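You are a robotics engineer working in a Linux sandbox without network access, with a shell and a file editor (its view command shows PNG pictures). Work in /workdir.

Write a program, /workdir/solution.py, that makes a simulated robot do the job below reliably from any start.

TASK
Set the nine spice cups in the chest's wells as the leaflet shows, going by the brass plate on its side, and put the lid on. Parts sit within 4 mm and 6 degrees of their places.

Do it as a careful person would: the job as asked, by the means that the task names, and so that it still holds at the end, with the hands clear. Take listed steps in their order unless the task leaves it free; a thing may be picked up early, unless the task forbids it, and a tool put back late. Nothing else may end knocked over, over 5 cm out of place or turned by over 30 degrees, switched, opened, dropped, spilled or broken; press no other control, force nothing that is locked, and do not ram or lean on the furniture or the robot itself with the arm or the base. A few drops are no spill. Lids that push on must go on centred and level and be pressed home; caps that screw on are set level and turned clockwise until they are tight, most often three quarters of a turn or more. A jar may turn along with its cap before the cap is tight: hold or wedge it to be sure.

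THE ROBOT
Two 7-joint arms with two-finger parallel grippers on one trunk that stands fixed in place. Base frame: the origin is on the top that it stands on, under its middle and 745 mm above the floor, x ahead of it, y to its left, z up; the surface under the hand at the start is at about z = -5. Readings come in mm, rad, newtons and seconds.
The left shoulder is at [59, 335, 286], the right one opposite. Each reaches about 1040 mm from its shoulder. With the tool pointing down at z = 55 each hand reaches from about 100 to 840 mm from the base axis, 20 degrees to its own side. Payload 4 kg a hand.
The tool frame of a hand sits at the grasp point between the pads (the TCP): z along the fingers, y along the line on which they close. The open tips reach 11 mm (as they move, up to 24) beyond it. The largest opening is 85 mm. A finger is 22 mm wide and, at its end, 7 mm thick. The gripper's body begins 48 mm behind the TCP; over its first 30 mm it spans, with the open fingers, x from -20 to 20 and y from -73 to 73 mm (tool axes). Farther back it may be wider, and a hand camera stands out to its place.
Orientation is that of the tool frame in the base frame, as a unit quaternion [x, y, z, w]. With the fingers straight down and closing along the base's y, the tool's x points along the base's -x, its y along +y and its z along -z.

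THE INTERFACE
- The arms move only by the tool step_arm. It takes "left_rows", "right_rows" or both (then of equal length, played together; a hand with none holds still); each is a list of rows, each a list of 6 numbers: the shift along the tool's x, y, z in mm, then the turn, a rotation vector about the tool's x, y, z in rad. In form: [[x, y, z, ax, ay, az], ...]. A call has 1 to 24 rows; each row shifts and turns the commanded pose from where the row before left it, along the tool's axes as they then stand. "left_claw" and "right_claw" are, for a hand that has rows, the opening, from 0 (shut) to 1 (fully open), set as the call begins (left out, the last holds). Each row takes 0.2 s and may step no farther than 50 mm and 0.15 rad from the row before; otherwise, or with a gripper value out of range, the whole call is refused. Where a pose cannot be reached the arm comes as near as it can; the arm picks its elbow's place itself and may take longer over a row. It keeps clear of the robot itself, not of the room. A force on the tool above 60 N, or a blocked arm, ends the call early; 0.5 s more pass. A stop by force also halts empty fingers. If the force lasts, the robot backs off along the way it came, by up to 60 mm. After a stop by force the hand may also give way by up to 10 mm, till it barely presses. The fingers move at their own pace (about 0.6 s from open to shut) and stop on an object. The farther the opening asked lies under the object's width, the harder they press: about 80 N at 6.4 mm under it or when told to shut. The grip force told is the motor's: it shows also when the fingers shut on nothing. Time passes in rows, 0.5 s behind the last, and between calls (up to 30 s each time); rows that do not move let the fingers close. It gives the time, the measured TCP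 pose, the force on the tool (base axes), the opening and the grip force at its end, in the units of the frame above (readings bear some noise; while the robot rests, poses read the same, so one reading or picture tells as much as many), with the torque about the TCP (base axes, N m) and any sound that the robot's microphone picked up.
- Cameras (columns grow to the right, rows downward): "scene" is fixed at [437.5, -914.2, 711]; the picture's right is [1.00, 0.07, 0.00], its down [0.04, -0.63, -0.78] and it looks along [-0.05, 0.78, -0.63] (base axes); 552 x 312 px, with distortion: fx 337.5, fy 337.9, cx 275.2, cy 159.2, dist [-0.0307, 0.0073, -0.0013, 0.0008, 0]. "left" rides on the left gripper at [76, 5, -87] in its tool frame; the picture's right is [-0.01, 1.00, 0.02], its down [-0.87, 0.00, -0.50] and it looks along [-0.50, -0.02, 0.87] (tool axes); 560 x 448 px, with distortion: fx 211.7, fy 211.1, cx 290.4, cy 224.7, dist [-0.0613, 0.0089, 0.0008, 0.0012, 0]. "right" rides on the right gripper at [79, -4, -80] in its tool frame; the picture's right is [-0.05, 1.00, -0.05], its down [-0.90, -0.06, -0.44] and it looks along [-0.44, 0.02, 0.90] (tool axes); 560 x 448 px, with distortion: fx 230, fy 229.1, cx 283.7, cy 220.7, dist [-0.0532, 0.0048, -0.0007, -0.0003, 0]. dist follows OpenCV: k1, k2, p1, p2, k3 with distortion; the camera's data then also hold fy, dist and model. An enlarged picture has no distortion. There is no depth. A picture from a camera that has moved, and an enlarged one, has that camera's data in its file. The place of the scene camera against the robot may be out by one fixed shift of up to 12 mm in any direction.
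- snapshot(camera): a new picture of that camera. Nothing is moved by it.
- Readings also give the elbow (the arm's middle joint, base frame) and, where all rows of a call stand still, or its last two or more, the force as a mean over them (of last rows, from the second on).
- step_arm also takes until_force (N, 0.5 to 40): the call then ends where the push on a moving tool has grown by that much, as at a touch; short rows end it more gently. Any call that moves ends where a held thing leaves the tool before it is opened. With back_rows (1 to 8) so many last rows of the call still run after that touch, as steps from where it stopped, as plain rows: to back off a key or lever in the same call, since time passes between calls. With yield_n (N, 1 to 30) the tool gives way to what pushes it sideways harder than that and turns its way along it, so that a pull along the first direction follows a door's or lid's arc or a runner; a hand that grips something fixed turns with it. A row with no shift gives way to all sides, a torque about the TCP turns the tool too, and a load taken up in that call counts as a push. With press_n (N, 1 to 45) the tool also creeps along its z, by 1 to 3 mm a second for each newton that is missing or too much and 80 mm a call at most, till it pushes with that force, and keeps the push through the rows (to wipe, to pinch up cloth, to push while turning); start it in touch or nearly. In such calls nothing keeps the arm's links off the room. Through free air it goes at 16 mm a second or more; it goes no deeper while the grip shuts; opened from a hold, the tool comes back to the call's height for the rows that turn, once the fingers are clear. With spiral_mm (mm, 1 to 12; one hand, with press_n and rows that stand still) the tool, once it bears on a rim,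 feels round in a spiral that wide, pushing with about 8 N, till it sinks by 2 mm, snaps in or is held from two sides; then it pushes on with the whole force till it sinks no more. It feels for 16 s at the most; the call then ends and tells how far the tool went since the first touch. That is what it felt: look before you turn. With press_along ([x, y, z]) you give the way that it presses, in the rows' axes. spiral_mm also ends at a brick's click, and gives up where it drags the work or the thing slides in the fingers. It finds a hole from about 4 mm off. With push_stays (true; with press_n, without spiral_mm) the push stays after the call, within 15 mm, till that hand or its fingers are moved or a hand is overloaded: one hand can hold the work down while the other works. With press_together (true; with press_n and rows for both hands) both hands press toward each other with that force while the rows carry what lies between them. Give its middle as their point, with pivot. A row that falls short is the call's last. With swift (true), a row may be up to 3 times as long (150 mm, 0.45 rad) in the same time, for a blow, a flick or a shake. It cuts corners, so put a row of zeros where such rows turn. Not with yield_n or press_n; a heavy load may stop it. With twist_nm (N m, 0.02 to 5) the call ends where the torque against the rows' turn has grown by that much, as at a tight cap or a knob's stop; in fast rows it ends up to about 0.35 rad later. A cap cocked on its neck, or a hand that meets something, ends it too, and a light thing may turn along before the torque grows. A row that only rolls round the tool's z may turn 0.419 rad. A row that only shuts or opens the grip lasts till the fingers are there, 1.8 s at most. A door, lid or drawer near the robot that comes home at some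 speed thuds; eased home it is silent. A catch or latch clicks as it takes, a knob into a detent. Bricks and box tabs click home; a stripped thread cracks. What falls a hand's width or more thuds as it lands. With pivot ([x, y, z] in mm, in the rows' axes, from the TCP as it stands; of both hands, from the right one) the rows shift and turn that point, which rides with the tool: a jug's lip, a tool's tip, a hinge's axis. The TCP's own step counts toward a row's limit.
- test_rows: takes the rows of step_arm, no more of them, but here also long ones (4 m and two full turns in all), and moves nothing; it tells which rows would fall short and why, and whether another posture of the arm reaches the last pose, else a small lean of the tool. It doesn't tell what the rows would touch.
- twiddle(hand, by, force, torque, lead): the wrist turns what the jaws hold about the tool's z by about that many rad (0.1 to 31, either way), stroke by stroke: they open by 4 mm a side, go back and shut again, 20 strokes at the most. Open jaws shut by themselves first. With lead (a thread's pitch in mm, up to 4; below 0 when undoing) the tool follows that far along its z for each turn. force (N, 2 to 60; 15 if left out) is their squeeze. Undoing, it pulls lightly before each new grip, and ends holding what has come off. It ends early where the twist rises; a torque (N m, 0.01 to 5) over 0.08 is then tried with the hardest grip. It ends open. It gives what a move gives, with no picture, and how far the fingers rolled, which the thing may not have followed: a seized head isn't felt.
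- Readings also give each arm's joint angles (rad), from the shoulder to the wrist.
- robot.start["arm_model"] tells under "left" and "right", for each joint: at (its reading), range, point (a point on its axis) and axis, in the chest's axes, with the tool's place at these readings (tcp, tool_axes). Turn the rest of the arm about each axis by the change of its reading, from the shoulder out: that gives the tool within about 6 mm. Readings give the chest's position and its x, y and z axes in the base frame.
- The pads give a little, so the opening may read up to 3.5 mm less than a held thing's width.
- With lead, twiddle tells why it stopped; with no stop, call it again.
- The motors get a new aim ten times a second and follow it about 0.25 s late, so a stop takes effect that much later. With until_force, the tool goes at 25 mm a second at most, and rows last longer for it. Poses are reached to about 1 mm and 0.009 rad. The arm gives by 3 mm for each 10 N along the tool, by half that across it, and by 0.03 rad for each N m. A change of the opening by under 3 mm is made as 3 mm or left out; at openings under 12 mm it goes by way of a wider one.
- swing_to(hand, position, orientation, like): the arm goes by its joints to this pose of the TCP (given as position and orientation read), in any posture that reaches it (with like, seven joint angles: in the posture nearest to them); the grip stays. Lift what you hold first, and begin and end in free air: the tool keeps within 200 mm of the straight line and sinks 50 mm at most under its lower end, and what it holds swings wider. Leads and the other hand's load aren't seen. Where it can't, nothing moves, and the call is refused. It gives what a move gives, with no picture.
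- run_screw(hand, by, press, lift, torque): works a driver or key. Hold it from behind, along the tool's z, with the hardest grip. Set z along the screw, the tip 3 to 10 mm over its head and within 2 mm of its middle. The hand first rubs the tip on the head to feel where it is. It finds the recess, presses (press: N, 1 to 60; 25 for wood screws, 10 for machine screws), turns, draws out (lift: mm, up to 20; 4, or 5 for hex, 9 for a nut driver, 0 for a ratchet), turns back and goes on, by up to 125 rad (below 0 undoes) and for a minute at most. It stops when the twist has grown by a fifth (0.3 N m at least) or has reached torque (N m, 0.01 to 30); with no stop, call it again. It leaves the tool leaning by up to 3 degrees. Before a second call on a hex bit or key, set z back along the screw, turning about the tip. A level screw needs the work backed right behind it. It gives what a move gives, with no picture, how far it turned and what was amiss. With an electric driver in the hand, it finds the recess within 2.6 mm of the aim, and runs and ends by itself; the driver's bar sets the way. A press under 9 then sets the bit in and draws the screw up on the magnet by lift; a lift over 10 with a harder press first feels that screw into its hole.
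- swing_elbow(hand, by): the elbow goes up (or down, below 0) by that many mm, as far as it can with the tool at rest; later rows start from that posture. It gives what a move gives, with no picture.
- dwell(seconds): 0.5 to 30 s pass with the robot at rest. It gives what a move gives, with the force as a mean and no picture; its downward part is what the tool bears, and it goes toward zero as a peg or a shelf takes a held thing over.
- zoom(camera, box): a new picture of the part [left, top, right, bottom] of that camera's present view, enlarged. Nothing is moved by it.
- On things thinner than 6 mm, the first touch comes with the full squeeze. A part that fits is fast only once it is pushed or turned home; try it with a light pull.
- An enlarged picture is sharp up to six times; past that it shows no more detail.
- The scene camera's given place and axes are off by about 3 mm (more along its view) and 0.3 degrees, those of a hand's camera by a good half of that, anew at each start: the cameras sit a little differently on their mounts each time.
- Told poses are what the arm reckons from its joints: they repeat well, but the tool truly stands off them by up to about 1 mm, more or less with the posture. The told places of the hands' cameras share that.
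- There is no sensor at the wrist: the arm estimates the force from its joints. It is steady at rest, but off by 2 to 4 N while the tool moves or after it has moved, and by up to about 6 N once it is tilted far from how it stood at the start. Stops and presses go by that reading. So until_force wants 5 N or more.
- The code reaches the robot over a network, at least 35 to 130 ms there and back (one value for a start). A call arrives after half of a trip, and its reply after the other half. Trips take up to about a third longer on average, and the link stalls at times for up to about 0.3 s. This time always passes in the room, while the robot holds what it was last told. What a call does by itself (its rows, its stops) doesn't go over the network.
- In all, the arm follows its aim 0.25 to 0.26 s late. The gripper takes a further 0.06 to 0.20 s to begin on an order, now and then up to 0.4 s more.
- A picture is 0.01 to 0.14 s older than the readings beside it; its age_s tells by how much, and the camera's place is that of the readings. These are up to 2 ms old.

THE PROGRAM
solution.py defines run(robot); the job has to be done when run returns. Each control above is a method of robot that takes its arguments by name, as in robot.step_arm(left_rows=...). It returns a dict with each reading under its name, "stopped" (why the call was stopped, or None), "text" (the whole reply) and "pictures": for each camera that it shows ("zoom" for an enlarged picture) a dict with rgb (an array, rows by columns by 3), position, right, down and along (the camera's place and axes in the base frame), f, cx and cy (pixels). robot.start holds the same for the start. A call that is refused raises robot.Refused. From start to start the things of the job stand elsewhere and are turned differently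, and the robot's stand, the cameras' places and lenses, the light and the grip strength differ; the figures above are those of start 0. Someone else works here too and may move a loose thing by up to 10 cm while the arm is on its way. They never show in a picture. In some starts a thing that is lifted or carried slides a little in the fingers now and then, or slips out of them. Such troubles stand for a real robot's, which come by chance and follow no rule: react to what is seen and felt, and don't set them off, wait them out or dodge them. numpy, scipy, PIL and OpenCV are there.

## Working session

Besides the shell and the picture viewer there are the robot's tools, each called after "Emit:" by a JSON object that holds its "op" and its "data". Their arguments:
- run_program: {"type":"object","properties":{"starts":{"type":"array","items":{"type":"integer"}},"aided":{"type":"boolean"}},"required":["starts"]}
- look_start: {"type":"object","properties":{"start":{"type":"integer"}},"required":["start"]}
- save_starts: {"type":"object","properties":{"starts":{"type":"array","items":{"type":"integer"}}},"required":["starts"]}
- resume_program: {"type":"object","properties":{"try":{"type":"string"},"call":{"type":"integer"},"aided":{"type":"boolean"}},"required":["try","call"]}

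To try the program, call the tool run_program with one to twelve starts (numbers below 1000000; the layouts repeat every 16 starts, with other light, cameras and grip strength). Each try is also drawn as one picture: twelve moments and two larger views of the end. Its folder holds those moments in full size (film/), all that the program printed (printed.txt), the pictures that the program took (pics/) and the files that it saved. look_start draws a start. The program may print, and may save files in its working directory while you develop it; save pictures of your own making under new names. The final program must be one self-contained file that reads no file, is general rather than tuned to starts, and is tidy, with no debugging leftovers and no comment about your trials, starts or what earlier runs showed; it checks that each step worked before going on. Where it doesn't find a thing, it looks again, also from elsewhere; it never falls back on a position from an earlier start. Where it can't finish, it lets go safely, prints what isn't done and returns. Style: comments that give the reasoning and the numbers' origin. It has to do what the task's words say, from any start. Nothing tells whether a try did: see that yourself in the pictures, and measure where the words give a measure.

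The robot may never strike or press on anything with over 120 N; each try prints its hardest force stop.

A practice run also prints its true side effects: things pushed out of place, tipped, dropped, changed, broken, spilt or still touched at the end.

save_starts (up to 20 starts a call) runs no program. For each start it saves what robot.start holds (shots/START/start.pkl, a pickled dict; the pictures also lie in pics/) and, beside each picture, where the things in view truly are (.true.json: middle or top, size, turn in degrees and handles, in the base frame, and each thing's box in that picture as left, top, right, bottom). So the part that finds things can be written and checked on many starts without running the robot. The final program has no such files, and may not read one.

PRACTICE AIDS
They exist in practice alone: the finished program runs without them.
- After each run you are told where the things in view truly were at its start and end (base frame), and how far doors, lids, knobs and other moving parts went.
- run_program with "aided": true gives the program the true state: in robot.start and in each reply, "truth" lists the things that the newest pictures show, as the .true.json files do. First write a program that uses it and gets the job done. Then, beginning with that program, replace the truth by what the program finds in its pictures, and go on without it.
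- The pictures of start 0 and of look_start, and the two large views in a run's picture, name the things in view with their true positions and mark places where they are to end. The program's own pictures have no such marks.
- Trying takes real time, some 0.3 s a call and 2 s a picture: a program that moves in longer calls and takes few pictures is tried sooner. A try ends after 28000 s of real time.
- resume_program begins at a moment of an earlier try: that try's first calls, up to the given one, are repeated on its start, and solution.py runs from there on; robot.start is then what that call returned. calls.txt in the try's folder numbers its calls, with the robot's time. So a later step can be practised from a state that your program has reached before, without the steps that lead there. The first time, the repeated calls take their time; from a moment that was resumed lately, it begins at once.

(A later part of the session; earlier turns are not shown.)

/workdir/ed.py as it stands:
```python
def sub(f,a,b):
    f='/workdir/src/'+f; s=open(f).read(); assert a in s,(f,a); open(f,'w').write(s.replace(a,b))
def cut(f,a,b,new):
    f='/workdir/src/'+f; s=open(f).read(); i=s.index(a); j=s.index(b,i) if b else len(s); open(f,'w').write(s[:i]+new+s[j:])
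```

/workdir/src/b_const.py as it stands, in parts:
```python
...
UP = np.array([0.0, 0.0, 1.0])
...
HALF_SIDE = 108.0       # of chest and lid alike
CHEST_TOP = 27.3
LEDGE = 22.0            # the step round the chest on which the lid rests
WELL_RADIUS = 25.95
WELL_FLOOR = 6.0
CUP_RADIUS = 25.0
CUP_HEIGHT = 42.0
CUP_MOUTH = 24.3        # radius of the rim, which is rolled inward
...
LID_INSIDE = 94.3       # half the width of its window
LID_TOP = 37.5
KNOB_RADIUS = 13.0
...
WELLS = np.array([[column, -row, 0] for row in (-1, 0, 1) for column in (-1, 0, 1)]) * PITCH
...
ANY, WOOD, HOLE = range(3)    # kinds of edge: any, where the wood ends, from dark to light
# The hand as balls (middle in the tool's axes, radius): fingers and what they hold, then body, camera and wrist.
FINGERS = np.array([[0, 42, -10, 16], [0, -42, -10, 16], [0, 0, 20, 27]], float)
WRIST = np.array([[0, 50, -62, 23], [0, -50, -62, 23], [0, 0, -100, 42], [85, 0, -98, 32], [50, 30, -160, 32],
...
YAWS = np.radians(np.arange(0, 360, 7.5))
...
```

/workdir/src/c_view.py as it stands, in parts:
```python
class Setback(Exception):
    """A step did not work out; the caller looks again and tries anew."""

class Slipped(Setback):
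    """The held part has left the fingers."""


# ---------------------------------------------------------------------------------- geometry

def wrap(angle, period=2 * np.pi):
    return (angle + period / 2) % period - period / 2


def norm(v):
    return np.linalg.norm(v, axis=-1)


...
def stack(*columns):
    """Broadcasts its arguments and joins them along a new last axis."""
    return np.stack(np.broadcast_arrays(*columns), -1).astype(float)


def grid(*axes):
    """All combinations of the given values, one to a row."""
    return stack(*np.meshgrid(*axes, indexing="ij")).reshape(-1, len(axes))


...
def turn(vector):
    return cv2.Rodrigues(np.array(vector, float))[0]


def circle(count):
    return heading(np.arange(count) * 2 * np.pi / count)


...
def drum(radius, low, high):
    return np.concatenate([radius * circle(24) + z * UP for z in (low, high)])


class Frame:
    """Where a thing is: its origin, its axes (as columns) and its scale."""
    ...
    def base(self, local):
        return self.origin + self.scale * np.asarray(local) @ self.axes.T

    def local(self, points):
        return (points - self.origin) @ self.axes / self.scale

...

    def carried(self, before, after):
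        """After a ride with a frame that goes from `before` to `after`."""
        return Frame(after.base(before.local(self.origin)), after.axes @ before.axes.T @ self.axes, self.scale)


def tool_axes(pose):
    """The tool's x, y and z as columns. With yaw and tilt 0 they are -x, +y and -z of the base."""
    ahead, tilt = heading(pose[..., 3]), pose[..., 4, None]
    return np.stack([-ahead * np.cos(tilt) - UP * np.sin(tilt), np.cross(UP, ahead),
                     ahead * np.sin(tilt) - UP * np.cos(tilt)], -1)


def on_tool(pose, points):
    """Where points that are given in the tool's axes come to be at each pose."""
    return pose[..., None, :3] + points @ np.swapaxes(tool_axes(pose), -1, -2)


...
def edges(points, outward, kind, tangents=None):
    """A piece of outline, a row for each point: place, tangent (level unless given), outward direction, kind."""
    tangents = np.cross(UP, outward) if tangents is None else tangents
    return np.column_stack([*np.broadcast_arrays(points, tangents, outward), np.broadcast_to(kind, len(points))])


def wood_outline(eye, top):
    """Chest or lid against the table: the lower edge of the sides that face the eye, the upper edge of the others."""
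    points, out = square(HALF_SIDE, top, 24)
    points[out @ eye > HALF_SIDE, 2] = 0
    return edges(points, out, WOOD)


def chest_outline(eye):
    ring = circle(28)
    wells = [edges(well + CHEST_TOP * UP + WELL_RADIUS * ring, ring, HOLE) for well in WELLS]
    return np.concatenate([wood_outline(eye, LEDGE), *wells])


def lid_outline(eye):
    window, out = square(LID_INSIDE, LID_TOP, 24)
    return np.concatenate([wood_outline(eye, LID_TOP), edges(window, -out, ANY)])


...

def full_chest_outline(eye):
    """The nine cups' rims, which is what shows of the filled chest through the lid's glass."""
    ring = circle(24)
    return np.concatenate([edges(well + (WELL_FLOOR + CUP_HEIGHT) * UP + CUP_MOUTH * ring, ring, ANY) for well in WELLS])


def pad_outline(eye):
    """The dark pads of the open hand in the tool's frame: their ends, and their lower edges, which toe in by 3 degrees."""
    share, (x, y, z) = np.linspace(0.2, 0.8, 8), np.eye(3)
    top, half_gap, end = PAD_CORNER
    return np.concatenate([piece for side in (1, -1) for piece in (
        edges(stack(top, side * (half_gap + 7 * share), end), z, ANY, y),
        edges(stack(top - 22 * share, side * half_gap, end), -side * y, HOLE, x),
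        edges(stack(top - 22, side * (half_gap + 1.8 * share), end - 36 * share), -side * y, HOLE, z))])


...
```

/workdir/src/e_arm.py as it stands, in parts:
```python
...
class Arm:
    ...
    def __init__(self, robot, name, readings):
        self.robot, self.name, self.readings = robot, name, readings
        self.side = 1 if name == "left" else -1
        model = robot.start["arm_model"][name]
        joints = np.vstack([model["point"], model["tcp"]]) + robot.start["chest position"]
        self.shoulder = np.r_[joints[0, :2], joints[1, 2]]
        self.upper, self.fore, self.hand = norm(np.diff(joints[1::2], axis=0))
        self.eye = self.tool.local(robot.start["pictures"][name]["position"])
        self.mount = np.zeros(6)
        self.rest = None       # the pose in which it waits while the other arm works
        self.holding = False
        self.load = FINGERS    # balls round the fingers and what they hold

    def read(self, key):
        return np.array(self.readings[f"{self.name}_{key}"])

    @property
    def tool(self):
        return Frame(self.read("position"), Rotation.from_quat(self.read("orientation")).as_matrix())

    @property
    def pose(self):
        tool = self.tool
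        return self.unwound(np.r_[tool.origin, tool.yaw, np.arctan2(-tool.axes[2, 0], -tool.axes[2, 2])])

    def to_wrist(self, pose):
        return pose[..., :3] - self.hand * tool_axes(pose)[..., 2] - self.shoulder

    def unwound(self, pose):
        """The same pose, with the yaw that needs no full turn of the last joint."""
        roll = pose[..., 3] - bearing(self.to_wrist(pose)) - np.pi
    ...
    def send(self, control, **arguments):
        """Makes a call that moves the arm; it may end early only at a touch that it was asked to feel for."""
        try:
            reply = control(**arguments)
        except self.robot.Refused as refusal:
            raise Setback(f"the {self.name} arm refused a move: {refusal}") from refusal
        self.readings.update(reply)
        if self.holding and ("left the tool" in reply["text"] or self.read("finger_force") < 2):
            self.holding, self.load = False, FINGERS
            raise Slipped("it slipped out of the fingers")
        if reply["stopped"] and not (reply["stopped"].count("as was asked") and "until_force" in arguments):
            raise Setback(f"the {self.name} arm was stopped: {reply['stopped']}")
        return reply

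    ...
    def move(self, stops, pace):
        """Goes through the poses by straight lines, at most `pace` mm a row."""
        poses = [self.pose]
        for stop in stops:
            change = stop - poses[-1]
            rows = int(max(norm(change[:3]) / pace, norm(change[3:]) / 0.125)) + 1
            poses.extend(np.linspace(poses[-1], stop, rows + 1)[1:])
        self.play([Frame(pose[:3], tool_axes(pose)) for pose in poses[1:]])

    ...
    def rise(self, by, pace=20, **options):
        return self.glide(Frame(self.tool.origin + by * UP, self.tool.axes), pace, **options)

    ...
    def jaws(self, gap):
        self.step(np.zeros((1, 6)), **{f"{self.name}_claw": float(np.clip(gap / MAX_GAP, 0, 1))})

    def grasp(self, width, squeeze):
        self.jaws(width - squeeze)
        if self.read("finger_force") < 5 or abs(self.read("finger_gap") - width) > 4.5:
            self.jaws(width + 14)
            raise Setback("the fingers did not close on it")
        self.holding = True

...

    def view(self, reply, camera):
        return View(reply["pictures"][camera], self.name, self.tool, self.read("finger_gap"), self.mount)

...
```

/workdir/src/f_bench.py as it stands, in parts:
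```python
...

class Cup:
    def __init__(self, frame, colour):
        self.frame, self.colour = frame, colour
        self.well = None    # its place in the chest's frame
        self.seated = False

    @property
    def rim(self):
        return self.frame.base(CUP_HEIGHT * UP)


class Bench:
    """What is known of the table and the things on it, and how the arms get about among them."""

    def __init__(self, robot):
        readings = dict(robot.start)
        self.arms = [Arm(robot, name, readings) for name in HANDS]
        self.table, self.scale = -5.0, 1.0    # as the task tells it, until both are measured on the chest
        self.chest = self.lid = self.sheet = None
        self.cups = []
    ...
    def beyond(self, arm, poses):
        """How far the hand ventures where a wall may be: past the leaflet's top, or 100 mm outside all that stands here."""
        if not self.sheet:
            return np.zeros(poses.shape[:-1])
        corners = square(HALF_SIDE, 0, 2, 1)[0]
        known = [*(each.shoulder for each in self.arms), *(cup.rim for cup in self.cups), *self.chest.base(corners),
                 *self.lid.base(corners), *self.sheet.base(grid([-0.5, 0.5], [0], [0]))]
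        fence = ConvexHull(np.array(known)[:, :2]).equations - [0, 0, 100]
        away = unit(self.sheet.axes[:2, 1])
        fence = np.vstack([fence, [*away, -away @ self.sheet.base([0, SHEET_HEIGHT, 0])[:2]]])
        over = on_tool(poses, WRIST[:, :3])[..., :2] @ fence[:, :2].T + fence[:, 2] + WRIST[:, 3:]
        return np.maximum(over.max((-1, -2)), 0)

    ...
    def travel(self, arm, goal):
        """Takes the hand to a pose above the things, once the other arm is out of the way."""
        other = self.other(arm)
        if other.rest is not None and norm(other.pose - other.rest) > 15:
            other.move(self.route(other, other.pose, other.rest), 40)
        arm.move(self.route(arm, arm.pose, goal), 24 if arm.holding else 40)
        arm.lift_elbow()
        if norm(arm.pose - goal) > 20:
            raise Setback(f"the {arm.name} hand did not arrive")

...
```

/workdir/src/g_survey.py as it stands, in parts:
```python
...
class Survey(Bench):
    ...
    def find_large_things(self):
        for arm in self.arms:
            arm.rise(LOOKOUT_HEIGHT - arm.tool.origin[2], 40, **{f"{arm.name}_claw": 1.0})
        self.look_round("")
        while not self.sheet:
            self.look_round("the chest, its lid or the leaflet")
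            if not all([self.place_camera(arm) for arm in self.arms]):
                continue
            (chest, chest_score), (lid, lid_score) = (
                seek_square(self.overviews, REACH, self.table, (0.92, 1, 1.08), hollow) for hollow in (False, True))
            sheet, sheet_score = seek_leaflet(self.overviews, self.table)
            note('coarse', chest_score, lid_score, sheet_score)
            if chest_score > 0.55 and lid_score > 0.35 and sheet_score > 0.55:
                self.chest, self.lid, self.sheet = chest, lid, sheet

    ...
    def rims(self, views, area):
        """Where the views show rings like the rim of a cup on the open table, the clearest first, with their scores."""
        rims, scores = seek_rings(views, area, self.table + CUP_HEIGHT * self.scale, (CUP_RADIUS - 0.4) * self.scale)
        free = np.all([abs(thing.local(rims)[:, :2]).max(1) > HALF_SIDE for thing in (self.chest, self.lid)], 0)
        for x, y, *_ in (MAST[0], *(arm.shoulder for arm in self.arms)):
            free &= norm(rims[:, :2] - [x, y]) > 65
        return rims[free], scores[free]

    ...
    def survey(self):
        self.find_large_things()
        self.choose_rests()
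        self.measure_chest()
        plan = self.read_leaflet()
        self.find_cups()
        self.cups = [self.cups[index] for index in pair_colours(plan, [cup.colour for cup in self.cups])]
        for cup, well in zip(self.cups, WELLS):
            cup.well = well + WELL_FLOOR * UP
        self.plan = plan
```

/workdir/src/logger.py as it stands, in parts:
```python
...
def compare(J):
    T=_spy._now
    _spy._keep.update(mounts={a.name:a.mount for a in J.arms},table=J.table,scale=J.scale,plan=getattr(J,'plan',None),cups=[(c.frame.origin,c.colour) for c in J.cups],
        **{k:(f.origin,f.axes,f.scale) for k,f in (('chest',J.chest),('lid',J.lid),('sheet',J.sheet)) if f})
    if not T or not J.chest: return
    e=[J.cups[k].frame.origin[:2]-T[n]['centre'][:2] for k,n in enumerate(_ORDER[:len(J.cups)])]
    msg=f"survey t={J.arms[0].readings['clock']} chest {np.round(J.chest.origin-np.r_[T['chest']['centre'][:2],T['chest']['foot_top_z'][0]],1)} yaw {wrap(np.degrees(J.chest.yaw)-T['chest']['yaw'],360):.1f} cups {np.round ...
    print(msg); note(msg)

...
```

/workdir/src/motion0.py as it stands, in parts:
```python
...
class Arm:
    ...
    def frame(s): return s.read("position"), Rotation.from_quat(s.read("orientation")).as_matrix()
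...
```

View /workdir/start0/pics/000_scene.png

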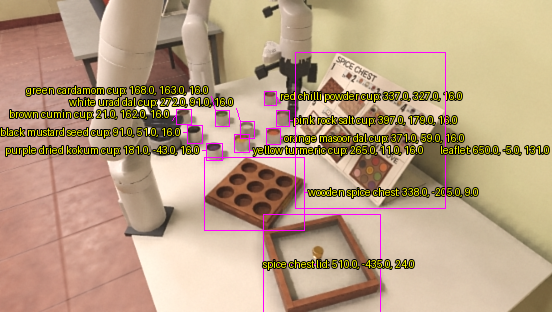

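```bash
cd /workdir && cat mont.py && ls runs/005_start5 runs/005_start5/pics && grep -v '^      >' runs/005_start5/log.txt | cut -c1-260 | sed -n 1,50p
```

```text
import sys,cv2,numpy as np,os
def mont(files,out,cols=3,w=560,h=448,rot=False):
    ims=[]
    for f in files:
        im=cv2.imread(f) if isinstance(f,str) else f
        if rot: im=im[::-1,::-1]
        s=min(w/im.shape[1],h/im.shape[0]); im=cv2.resize(im,None,fx=s,fy=s,interpolation=cv2.INTER_CUBIC if s>1 else cv2.INTER_AREA)
        c=np.zeros((h,w,3),np.uint8); c[:im.shape[0],:im.shape[1]]=im[:h,:w]
        if isinstance(f,str): cv2.putText(c,'/'.join(f.split('/')[-3::2])[:-4],(3,14),0,0.5,(255,0,0),1)
        ims.append(c)
    while len(ims)%cols: ims.append(np.zeros((h,w,3),np.uint8))
    cv2.imwrite(out,np.vstack([np.hstack(ims[i:i+cols]) for i in range(0,len(ims),cols)]))
if __name__=='__main__':
    import argparse
    p=argparse.ArgumentParser(); p.add_argument('out'); p.add_argument('files',nargs='+'); p.add_argument('-c',type=int,default=3); p.add_argument('-W',type=int,default=560); p.add_argument('-H',type=int,default=448); p.add_argument('-r',action='store_true')
    a=p.parse_args(); mont(a.files,a.out,a.c,a.W,a.H,a.r)
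runs/005_start5:
calls.txt
film
film.png
log.pkl
log.txt
pics
printed.txt
solution.py

runs/005_start5/pics:
000_left.json
000_left.png
000_right.json
000_right.png
000_scene.json
000_scene.png
006_left.json
006_left.png
007_right.json
007_right.png
011_right.json
011_right.png
012_zoom.json
012_zoom.png
020_right.json
020_right.png
021_zoom.json
021_zoom.png
028_left.json
028_left.png
029_zoom.json
029_zoom.png
037_left.json
037_left.png
038_zoom.json
038_zoom.png
045_left.json
045_left.png
046_zoom.json
046_zoom.png
054_left.json
054_left.png
055_zoom.json
055_zoom.png
063_left.json
063_left.png
064_zoom.json
064_zoom.png
071_left.json
071_left.png
072_zoom.json
072_zoom.png
079_left.json
079_left.png
080_zoom.json
080_zoom.png
088_left.json
088_left.png
089_zoom.json
089_zoom.png
097_right.json
097_right.png
098_zoom.json
098_zoom.png
105_right.json
105_right.png
106_zoom.json
106_zoom.png
113_right.json
113_right.png
114_zoom.json
114_zoom.png
119_right.json
119_right.png
120_zoom.json
120_zoom.png
127_right.json
127_right.png
128_zoom.json
128_zoom.png
134_right.json
134_right.png
135_zoom.json
135_zoom.png
142_right.json
142_right.png
143_zoom.json
143_zoom.png
150_right.json
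150_right.png
151_zoom.json
151_zoom.png
158_right.json
158_right.png
159_zoom.json
159_zoom.png
166_right.json
166_right.png
169_right.json
169_right.png
171_right.json
171_right.png
175_right.json
175_right.png
179_right.json
179_right.png
1 step_arm {left_rows: 4} t=1.4 p=[454.9, 418.9, 419.9] F=[0.1, 0.2, -0.3] g=85.2/0.1 q=[0.5, 0.3, 1.1, 1.3, -0.3, 1.7, -2.6]
2 step_arm {right_rows: 4} t=2.7 p=[375.3, -14.6, 420.0] F=[-0.5, 1.3, -0.3] g=85.2/0.1 q=[0.7, 0.3, -0.1, 1.1, 0.0, 1.7, 2.3]
3 swing_to {hand: right, position: [380.0, -280.0, 430.0], orientation: [0.38, 0.92, 0.0, 0.0], like: [0.16, 0.03, 0.0, 1.44, 0.0, 1.68, 2.2]} t=5.0 p=[379.6, -279.6, 429.5] F=[-0.8, 2.0, 0.7] g=85.2/0.1 q=[0.2, 0.0, 0.1, 1.4, -0.0, 1.7, 2.2]
4 swing_to {hand: left, position: [380.0, 280.0, 430.0], orientation: [0.52, 0.85, 0.0, 0.0], like: [0.15, 0.03, 0.0, 1.44, 0.0, 1.68, -2.2]} t=8.7 p=[380.0, 279.8, 430.0] F=[1.5, 2.0, 0.4] g=85.2/0.0 q=[0.3, 0.0, 0.2, 1.4, -0.0, 1.7, -2.2]
5 snapshot {camera: left}
6 snapshot {camera: right}
# white [np.float64(2.8), np.float64(2.5)] right [385.   178.    44.12   5.5    0.  ] [438.13 -14.23  49.71   5.55   0.  ]
7 step_arm {left_rows: 8} t=11.7 p=[351.9, 572.8, 330.1] F=[1.0, 1.1, 0.3] g=85.2/0.0 q=[-0.2, 0.2, 0.6, 1.6, -0.1, 1.4, -1.9]
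8 step_arm {right_rows: 14, right_claw: 0.74} t=15.8 p=[385.2, 178.2, 120.1] F=[-1.2, 0.8, -1.2] g=63.2/0.2 q=[0.9, 0.9, -0.2, 1.1, 0.1, 1.1, 1.3]
9 snapshot {camera: right}
10 zoom {camera: right, box: [200, 140, 370, 276]}
11 step_arm {right_rows: 4} t=17.2 p=[385.4, 177.8, 44.2] F=[-0.6, 0.5, 1.0] g=63.2/0.1 q=[0.9, 1.0, -0.1, 1.2, 0.1, 1.0, 1.3]
12 step_arm {right_rows: 1, right_claw: 0.5} t=18.4 p=[385.5, 177.8, 44.4] F=[-0.6, 0.2, 0.7] g=46.4/27.6 q=[0.9, 1.0, -0.1, 1.2, 0.1, 1.0, 1.3]
13 step_arm {right_rows: 3} t=20.2 p=[384.8, 178.5, 114.0] F=[-1.5, 0.2, -0.3] g=46.4/27.6 q=[0.9, 0.9, -0.1, 1.1, 0.1, 1.1, 1.3]
14 step_arm {right_rows: 7} t=22.2 p=[438.0, -14.1, 113.1] F=[-1.4, 1.4, -0.7] g=46.4/27.3 q=[0.6, 0.7, -0.2, 1.6, 0.1, 0.9, 1.6]
15 step_arm {right_rows: 3} t=23.4 p=[437.8, -14.5, 81.1] F=[-0.9, 1.7, 1.0] g=46.4/27.4 q=[0.6, 0.7, -0.2, 1.7, 0.2, 0.8, 1.6]
# err [-0.3 -0.3 -0.6] [-0.003 -0.001 -0.001]
16 snapshot {camera: right}
17 zoom {camera: right, box: [180, 160, 390, 328]}
18 step_arm {right_rows: 7, until_force: 7} t=25.7 p=[438.8, -14.2, 49.6] F=[-1.9, 0.9, 2.5] g=46.4/28.2 q=[0.6, 0.8, -0.2, 1.7, 0.2, 0.7, 1.6] !! stopped in row 7 (right hand): the force on the tool changed by as much as was asked; the commanded pose now lies
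# stopped: stopped in row 7 (right hand): the force on the tool changed by as much as was asked; the commanded pose now lies on the row's line, as far along as the tool got ['stopped', 'text', 'clock', "right joints allow a turn about the tool's z of", 'chest 
19 step_arm {right_rows: 1, right_claw: 0.64} t=26.6 p=[438.8, -14.2, 49.5] F=[-1.8, 0.9, 2.0] g=55.3/0.2 q=[0.6, 0.8, -0.2, 1.7, 0.2, 0.7, 1.6]
20 step_arm {right_rows: 3} t=27.8 p=[438.0, -13.7, 120.6] F=[-1.7, 0.7, -1.0] g=55.3/0.0 q=[0.6, 0.6, -0.2, 1.6, 0.1, 0.9, 1.6]
# off [-0.1  0.2] [4.0, 43.0]
# red [np.float64(2.9), np.float64(6.8)] left [409.   408.    44.12   4.45   0.  ] [425.74 -72.49  49.71   4.37   0.  ]
21 step_arm {right_rows: 13} t=31.1 p=[416.6, -460.2, 331.5] F=[-1.5, 3.0, 0.8] g=55.3/0.1 q=[-0.2, 0.2, 0.2, 1.6, -0.0, 1.4, 1.7]
22 step_arm {left_rows: 12, left_claw: 0.74} t=34.8 p=[409.2, 408.3, 119.0] F=[1.1, -0.9, 1.2] g=62.4/0.0 q=[-0.1, 0.4, 0.2, 2.1, -0.1, 0.7, -0.9]
23 snapshot {camera: left}
24 zoom {camera: left, box: [200, 140, 370, 276]}
25 step_arm {left_rows: 4} t=36.4 p=[409.5, 408.1, 43.6] F=[-0.3, 0.4, -1.2] g=62.4/0.0 q=[-0.1, 0.6, 0.2, 2.2, -0.2, 0.4, -0.9]
26 step_arm {left_rows: 1, left_claw: 0.5} t=37.5 p=[409.5, 408.1, 43.9] F=[0.2, 0.3, -0.5] g=46.4/27.5 q=[-0.1, 0.6, 0.2, 2.1, -0.2, 0.4, -0.9]
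27 step_arm {left_rows: 3} t=39.4 p=[409.5, 408.0, 113.7] F=[1.7, 0.4, 0.0] g=46.4/28.0 q=[-0.1, 0.4, 0.2, 2.1, -0.2, 0.7, -0.9]
28 step_arm {left_rows: 17} t=43.4 p=[426.2, -72.9, 113.0] F=[-0.1, 2.0, -0.1] g=46.4/27.4 q=[0.9, 0.7, 0.2, 1.4, -0.1, 1.0, -2.0]
29 step_arm {left_rows: 3} t=44.6 p=[425.8, -72.4, 81.0] F=[1.3, 0.6, 0.6] g=46.4/27.6 q=[0.9, 0.8, 0.2, 1.5, -0.1, 0.9, -1.9]
# err [ 0.1  0.1 -0.7] [-0.006  0.001  0.001]
30 snapshot {camera: left}
31 zoom {camera: left, box: [180, 160, 390, 328]}
32 step_arm {left_rows: 7, until_force: 7} t=46.7 p=[426.6, -73.0, 49.5] F=[0.6, 2.5, 5.9] g=46.4/27.9 q=[0.9, 0.8, 0.2, 1.5, -0.2, 0.8, -1.9]
33 step_arm {left_rows: 1, left_claw: 0.64} t=48.1 p=[426.4, -72.9, 49.4] F=[0.9, 1.4, 1.2] g=55.3/0.4 q=[0.9, 0.8, 0.2, 1.5, -0.2, 0.8, -1.9]
34 step_arm {left_rows: 3} t=49.2 p=[425.9, -72.6, 118.6] F=[2.2, 1.7, -1.6] g=55.3/0.0 q=[0.9, 0.7, 0.2, 1.4, -0.1, 1.0, -2.0]
# off [ 0.3 -0.5] [4.0, 43.0]
# orange [np.float64(2.4), np.float64(7.8)] left [534.   378.    44.12   4.32   0.  ] [ 413.36 -130.74   49.71    4.37    0.  ]
35 step_arm {right_rows: 2} t=50.2 p=[387.9, -519.9, 331.0] F=[-1.1, 1.8, 1.3] g=55.3/0.0 q=[-0.3, 0.2, 0.3, 1.6, -0.0, 1.4, 1.8]
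36 step_arm {left_rows: 12, left_claw: 0.74} t=53.9 p=[534.1, 377.7, 119.1] F=[0.0, 0.3, -0.2] g=63.2/0.0 q=[0.0, 0.6, 0.2, 1.7, -0.1, 0.9, -1.0]
37 snapshot {camera: left}
38 zoom {camera: left, box: [200, 140, 370, 276]}
39 step_arm {left_rows: 4} t=56.1 p=[533.7, 378.0, 44.3] F=[1.5, 1.8, 2.8] g=63.2/0.0 q=[-0.0, 0.7, 0.1, 1.7, -0.2, 0.7, -0.9]
40 step_arm {left_rows: 1, left_claw: 0.5} t=57.2 p=[533.8, 378.0, 44.6] F=[1.2, 1.7, 3.4] g=46.4/27.8 q=[-0.0, 0.7, 0.1, 1.7, -0.1, 0.7, -0.9]
41 step_arm {left_rows: 3} t=59.1 p=[534.2, 378.1, 113.4] F=[0.8, 1.3, 1.0] g=46.4/27.8 q=[0.0, 0.6, 0.2, 1.7, -0.1, 0.9, -1.0]
42 step_arm {left_rows: 18} t=64.0 p=[414.4, -130.5, 114.3] F=[1.0, 2.5, -0.6] g=46.4/27.6 q=[1.0, 0.8, 0.2, 1.3, -0.2, 1.1, -2.0]
```

```bash
cd /workdir && P=runs/005_start5/pics && python3 mont.py tmp/m.png $P/011_right.png $P/158_right.png $P/159_zoom.png $P/166_right.png $P/171_right.png $P/175_right.png && echo ok
```

```text
ok
```

View /workdir/tmp/m.png

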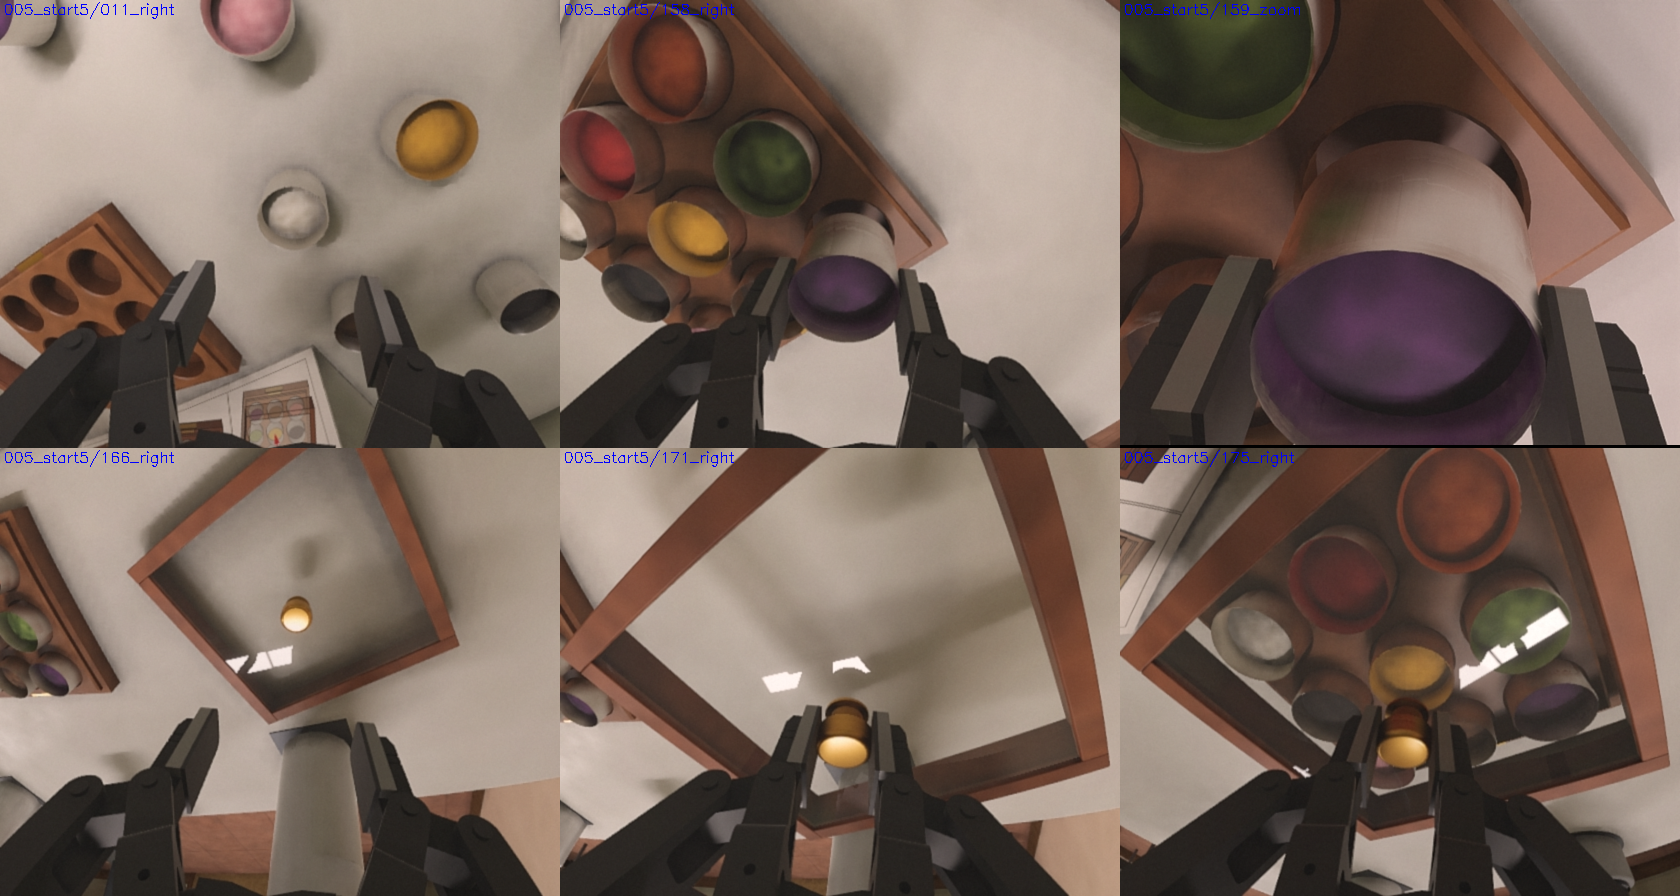

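```bash
cd /workdir && cp -r src src_bak1 && cat > tmp/t.py <<'EOF'
from ed import *
# --- geometry
sub('c_view.py','''    def carried(self, before, after):''','''    def lifted(self, by):
        return Frame(self.origin + by * UP, self.axes, self.scale)

    def carried(self, before, after):''')
sub('c_view.py','''def on_tool(pose, points):''','''def tool_frame(pose):
    return Frame(pose[:3], tool_axes(pose))


def on_tool(pose, points):''')
cut('c_view.py','def chest_outline(eye):','def lid_outline(eye):','''def chest_outline(eye, filled=()):
    """The chest's outline and its wells. Of the `filled` wells the cups' rims show instead, and hide what is behind."""
    ring, top = circle(28), WELL_FLOOR + CUP_HEIGHT
    wells = [edges(well + CHEST_TOP * UP + WELL_RADIUS * ring, ring, HOLE) for well in WELLS]
    outline = np.concatenate([wood_outline(eye, LEDGE), *wells])
    points = outline[:, :3]
    sight = np.linspace(points, points + (eye - points) * (top - points[:, 2:]) / (eye[2] - points[:, 2:]), 8)
    hidden = (norm((sight[:, :, None] - WELLS[list(filled)])[..., :2]) < CUP_RADIUS + 2).any((0, 2))
    return np.concatenate([outline[~hidden], *(edges(WELLS[k] + top * UP + CUP_MOUTH * ring, ring, ANY) for k in filled)])


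''')
cut('c_view.py','def full_chest_outline(eye):','def pad_outline(eye):','')
# --- arm
sub('e_arm.py','''        self.holding = False
        self.load = FINGERS    # balls round the fingers and what they hold
''','''        self.held = None
''')
sub('e_arm.py','''    def to_wrist(self, pose):''','''    @property
    def load(self):
        """Balls round the fingers and round what they hold."""
        hull = self.tool.local(np.concatenate(self.held.bodies())[::4]) if self.held else np.zeros((0, 3))
        return np.concatenate([FINGERS, stack(*hull.T, 8)])

    def to_wrist(self, pose):''')
cut('e_arm.py','''        try:
            reply = control(**arguments)''','''        if reply["stopped"] and not''','''        before = self.tool
        try:
            reply = control(**arguments)
        except self.robot.Refused as refusal:
            raise Setback(f"the {self.name} arm refused a move: {refusal}") from refusal
        self.readings.update(reply)
        if self.held:
            self.held.frame = self.held.frame.carried(before, self.tool)
            if "left the tool" in reply["text"] or self.read("finger_force") < 2:
                self.held = None
                raise Setback("it slipped out of the fingers")
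''')
sub('e_arm.py','[Frame(pose[:3], tool_axes(pose)) for pose in poses[1:]]','[tool_frame(pose) for pose in poses[1:]]')
sub('e_arm.py','Frame(self.tool.origin + by * UP, self.tool.axes)','self.tool.lifted(by)')
cut('e_arm.py','    def grasp(self, width, squeeze):','    def view(self','''    def grasp(self, part):
        self.jaws(part.width - part.squeeze)
        if self.read("finger_force") < 5 or abs(self.read("finger_gap") - part.width) > 4.5:
            self.jaws(part.width + 12)
            raise Setback("the fingers did not close on it")
        self.held = part

    def release(self):
        part, self.held = self.held, None
        self.jaws(part.width + 8)

''')
cut('c_view.py','class Slipped','# ---------------------------------------------------------------------------------- geometry','')
sub('b_const.py','FINGERS = np.array([[0, 42, -10, 16], [0, -42, -10, 16], [0, 0, 20, 27]], float)','FINGERS = np.array([[0, 42, -10, 16], [0, -42, -10, 16], [0, 0, 20, 27]], float)')
# --- bench
cut('f_bench.py','class Cup:','class Bench:','''class Part:
    """A thing to be set. Each kind tells its outline, its hulls, how it is gripped and after what turn it fits again."""

    def __init__(self, frame):
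        self.frame, self.seated = frame, False

    @property
    def width(self):
        return 2 * self.radius * self.frame.scale

    def bodies(self):
        return [self.frame.base(hull) for hull in self.hulls]

    def target(self, chest):
        """Its frame when it is seated, turned no more than it has to be."""
        yaw = self.frame.yaw + wrap(chest.yaw - self.frame.yaw, self.symmetry)
        return Frame(chest.base(self.seat), turn(yaw * UP), chest.scale)


class Cup(Part):
    name, outline, symmetry = "cup", staticmethod(cup_outline), YAWS[1]
    hulls = [drum(CUP_RADIUS + 1, 0, CUP_HEIGHT)]
    # The pads must end above the chest's top when the cup is in; 5 mm of squeeze are about 35 N.
    radius, pads_above, squeeze = CUP_RADIUS, CHEST_TOP - WELL_FLOOR + 2.5, 5.0

    def __init__(self, frame, colour):
        super().__init__(frame)
        self.colour, self.seat = colour, None

    @property
    def rim(self):
        return self.frame.base(CUP_HEIGHT * UP)


class Lid(Part):
    name, outline, symmetry, seat = "lid", staticmethod(lid_outline), np.pi / 2, LEDGE * UP
    hulls = [grid((LID_INSIDE - 2, HALF_SIDE + 2), np.linspace(-1, 1, 5) * (HALF_SIDE + 2), (0, LID_TOP)) @ turn(yaw * UP)
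             for yaw in np.arange(4) * np.pi / 2]
    # The brass knob takes the full grip, which the lid's weight needs.
    radius, pads_above, squeeze = KNOB_RADIUS, LID_TOP + 4.5, 8.0


''')
sub('f_bench.py','*self.lid.base(corners)','*self.lid.frame.base(corners)')
sub('f_bench.py','24 if arm.holding else 40','24 if arm.held else 40')
sub('g_survey.py','self.chest, self.lid, self.sheet = chest, lid, sheet','self.chest, self.lid, self.sheet = chest, Lid(lid), sheet')
sub('g_survey.py','for thing in (self.chest, self.lid)]','for thing in (self.chest, self.lid.frame)]')
sub('g_survey.py','cup.well = well + WELL_FLOOR * UP','cup.seat = well + WELL_FLOOR * UP')
sub('logger.py',"('lid',J.lid)","('lid',J.lid and J.lid.frame)")
EOF
python3 - < tmp/t.py; python3 events.py runs/005_* runs/004_* | cut -c1-200; grep -h "left the tool" runs/00[45]*/log.txt | cut -c1-420 | head -3; grep -h "claw: 0.0}" runs/005*/log.txt | cut -c1-170
```

```text
== runs/005_start0
  123 t 173.8 STOP stopped in row 4 (left hand): the force on the tool passed its limit a
  125 t 181.3 fell purple [181.0, -43.0, 16.0] -> [188.0, -47.0, 16.0] yaw -113.0 -123.0 tilt 0
  143 t 200.1 moved purple [419.0, -176.0, 22.0] -> [422.0, -176.0, 32.0] yaw -127.0 -129.0 tilt 46
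  156 t 223.0 slide lid [-0.3  0.3  0.1] tilt 3 F [-0.1, -2.3, -2.6]
  end [('purple', [2.0, 0.0, 10.0], 45)] lid [1.0, 1.0, 11.5] 1.0 4
== runs/005_start2
  47 t 66.8 fell orange [396.0, -374.0, 42.0] -> [395.0, -375.0, 23.0] yaw -170.0 -174.0 tilt 0
  54 t 75.5 STOP stopped in row 3 (right hand): the held thing left the tool; the comma
  64 t 83.8 STOP stopped in row 3 (right hand): the held thing left the tool; the comma
  64 t 83.8 fell black [358.0, 58.0, 16.0] -> [324.0, 39.0, 16.0] yaw -105.0 -98.0 tilt 0
  93 t 121.1 slide yellow [-0.2 -0.7 -0.7] tilt 2 F [0.4, -0.8, -1.3]
  94 t 122.1 fell yellow [345.0, -289.0, 46.0] -> [347.0, -289.0, 44.0] yaw -1.0 -1.0 tilt 8
  95 t 123.2 moved yellow [347.0, -289.0, 44.0] -> [361.0, -289.0, 35.0] yaw -1.0 -9.0 tilt 38
  103 t 137.3 moved yellow [361.0, -289.0, 35.0] -> [359.0, -289.0, 32.0] yaw -9.0 -4.0 tilt 22
  end [('yellow', [5.0, 0.0, 9.0], 22)] lid [-3.0, 1.0, 11.8] 1.0 2
== runs/005_start3
  end [] lid [0.0, -1.0, -0.7] 0.0 0
== runs/005_start5
  95 t 138.2 moved pink [281.0, 237.0, 18.0] -> [347.0, 248.0, 18.0] yaw -92.0 -91.0 tilt 0
  end [] lid [1.0, 0.0, 0.0] 0.0 0
== runs/005_start6
  94 t 127.4 moved pink [228.0, -41.0, 12.0] -> [281.0, -95.0, 12.0] yaw -76.0 -77.0 tilt 0
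  end [] lid [1.0, 0.0, 0.8] 0.0 0
== runs/005_start7
  52 t 76.9 moved black [499.0, 147.0, 12.0] -> [510.0, 228.0, 12.0] yaw 155.0 154.0 tilt 0
  end [] lid [0.0, -1.0, 0.3] 0.0 0
== runs/005_start8
  140 t 179.1 slide lid [1.2 0.3 2.3] tilt 2 F [-0.1, -1.9, -1.7]
  143 t 182.2 slide lid [ 0.3  0.5 -0.9] tilt 0 F [-0.1, -3.4, -1.7]
  end [] lid [1.0, 0.0, 6.7] 4.0 0
== runs/005_start9
  33 t 39.7 moved red [325.0, 215.0, 21.0] -> [325.0, 218.0, 29.0] yaw -36.0 -20.0 tilt 22
  109 t 141.6 slide brown [ 0.7 -0.2  7. ] tilt 0 F [-1.6, -0.5, 1.3]
  139 t 188.4 slide lid [0.2 1.  3.8] tilt 0 F [-0.3, -1.3, -6.4]
  142 t 191.3 slide lid [-0.1  0.3  0.1] tilt 2 F [-0.6, -1.4, -3.5]
  end [('red', [0.0, 3.0, 9.0], 21)] lid [1.0, -1.0, 7.7] 0.0 4
== runs/004_start1
  110 t 131.9 slide pink [-3.  -0.   2.1] tilt 1 F [-0.8, 0.0, -1.1]
  143 t 173.5 STOP stopped in row 7 (left hand): the held thing left the tool; the comman
  143 t 173.5 fell purple [141.0, 629.0, 91.0] -> [187.0, 461.0, 21.0] yaw -128.0 -143.0 tilt 0
144 refused row 1 steps farther than a row can; nothing moved
  end [('purple', [-38.0, 312.0, -7.0], 0)] lid [-59.0, -340.0, -23.5] 21.0 0
== runs/004_start4
  14 t 20.1 STOP stopped in row 5 (left hand): the held thing left the tool; the comman
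  14 t 20.1 fell white [587.0, 234.0, 84.0] -> [601.0, 143.0, 13.0] yaw -66.0 -75.0 tilt 0
  96 t 133.8 slide green [ 0.8 -0.6  2. ] tilt 0 F [-0.1, -0.4, -0.3]
  142 REACH
143 refused row 1 steps farther than a row can; nothing moved
  end [('white', [233.0, 336.0, -7.0], 0), ('purple', [-4.0, 84.0, 62.0], 0)] lid [-105.0, -275.0, -22.7] -3.0 0
143 step_arm {left_rows: 18} t=173.5 p=[208.2, 461.5, 121.0] F=[0.5, -0.2, -0.3] g=50.8/0.1 q=[-0.4, 0.2, 0.2, 2.4, 0.1, 0.6, 0.6] !! stopped in row 7 (left hand): the held thing left the tool; the commanded pose is now the measured one
14 step_arm {left_rows: 17} t=20.1 p=[536.2, 135.1, 110.5] F=[0.7, -0.5, 0.3] g=49.3/0.0 q=[0.4, 0.7, 0.0, 1.5, -0.0, 0.9, 1.7] !! stopped in row 5 (left hand): the held thing left the tool; the commanded pose is now the measured one
54 step_arm {right_rows: 3} t=75.5 p=[359.9, 53.2, 114.0] F=[0.7, -0.4, -0.4] g=48.1/0.1 q=[0.7, 0.7, -0.4, 1.6, 0.3, 0.9, -2.2] !! stopped in row 3 (right hand): the held thing left the tool; the commanded pose is now the measured one
149 step_arm {right_rows: 1, right_claw: 0.0} t=214.6 p=[509.1, -435.4, 59.1] F=[-2.3, -0.6, 2.5] g=25.2/79.0 q=[-0.7, 0.9, -0.8, 1.8, 0.8, 0.9, 1.1] !! stops so far: 1, 
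156 step_arm {right_rows: 1, right_claw: 0.0} t=203.4 p=[199.2, -583.0, 61.6] F=[1.1, -2.4, 1.7] g=26.6/53.4 q=[-1.3, 0.6, -0.4, 2.2, 0.4, 0.7, -0.1]
131 step_arm {right_rows: 1, right_claw: 0.0} t=163.7 p=[199.5, -118.2, 59.6] F=[1.2, 0.0, 0.4] g=24.8/71.6 q=[1.0, 0.5, 0.1, 2.3, -0.1, 0.5, 0.1]
142 step_arm {right_rows: 1, right_claw: 0.0} t=193.0 p=[284.5, -381.1, 59.7] F=[-2.6, -0.3, 1.8] g=24.0/94.1 q=[-0.2, 0.5, 0.0, 2.4, -0.1, 0.5, -0.1]
142 step_arm {right_rows: 1, right_claw: 0.0} t=195.8 p=[390.8, -362.0, 51.4] F=[0.0, 0.1, 3.2] g=25.9/26.3 q=[0.0, 0.5, 0.2, 2.2, -0.2, 0.4, -0.5]
139 step_arm {right_rows: 1, right_claw: 0.0} t=198.9 p=[348.8, -360.1, 55.3] F=[1.7, -0.4, -1.3] g=26.4/46.4 q=[-0.2, 0.5, -0.1, 2.3, 0.1, 0.3, -0.4]
136 step_arm {right_rows: 1, right_claw: 0.0} t=173.1 p=[283.9, -569.0, 56.8] F=[0.9, -2.5, 0.7] g=25.5/64.5 q=[-0.5, 0.6, 0.3, 2.1, -0.0, 0.6, 0.9]
135 step_arm {right_rows: 1, right_claw: 0.0} t=182.8 p=[277.6, -88.3, 55.9] F=[-0.5, -1.7, 1.2] g=25.3/51.4 q=[0.9, 0.5, 0.1, 2.2, -0.2, 0.4, -0.8]
```

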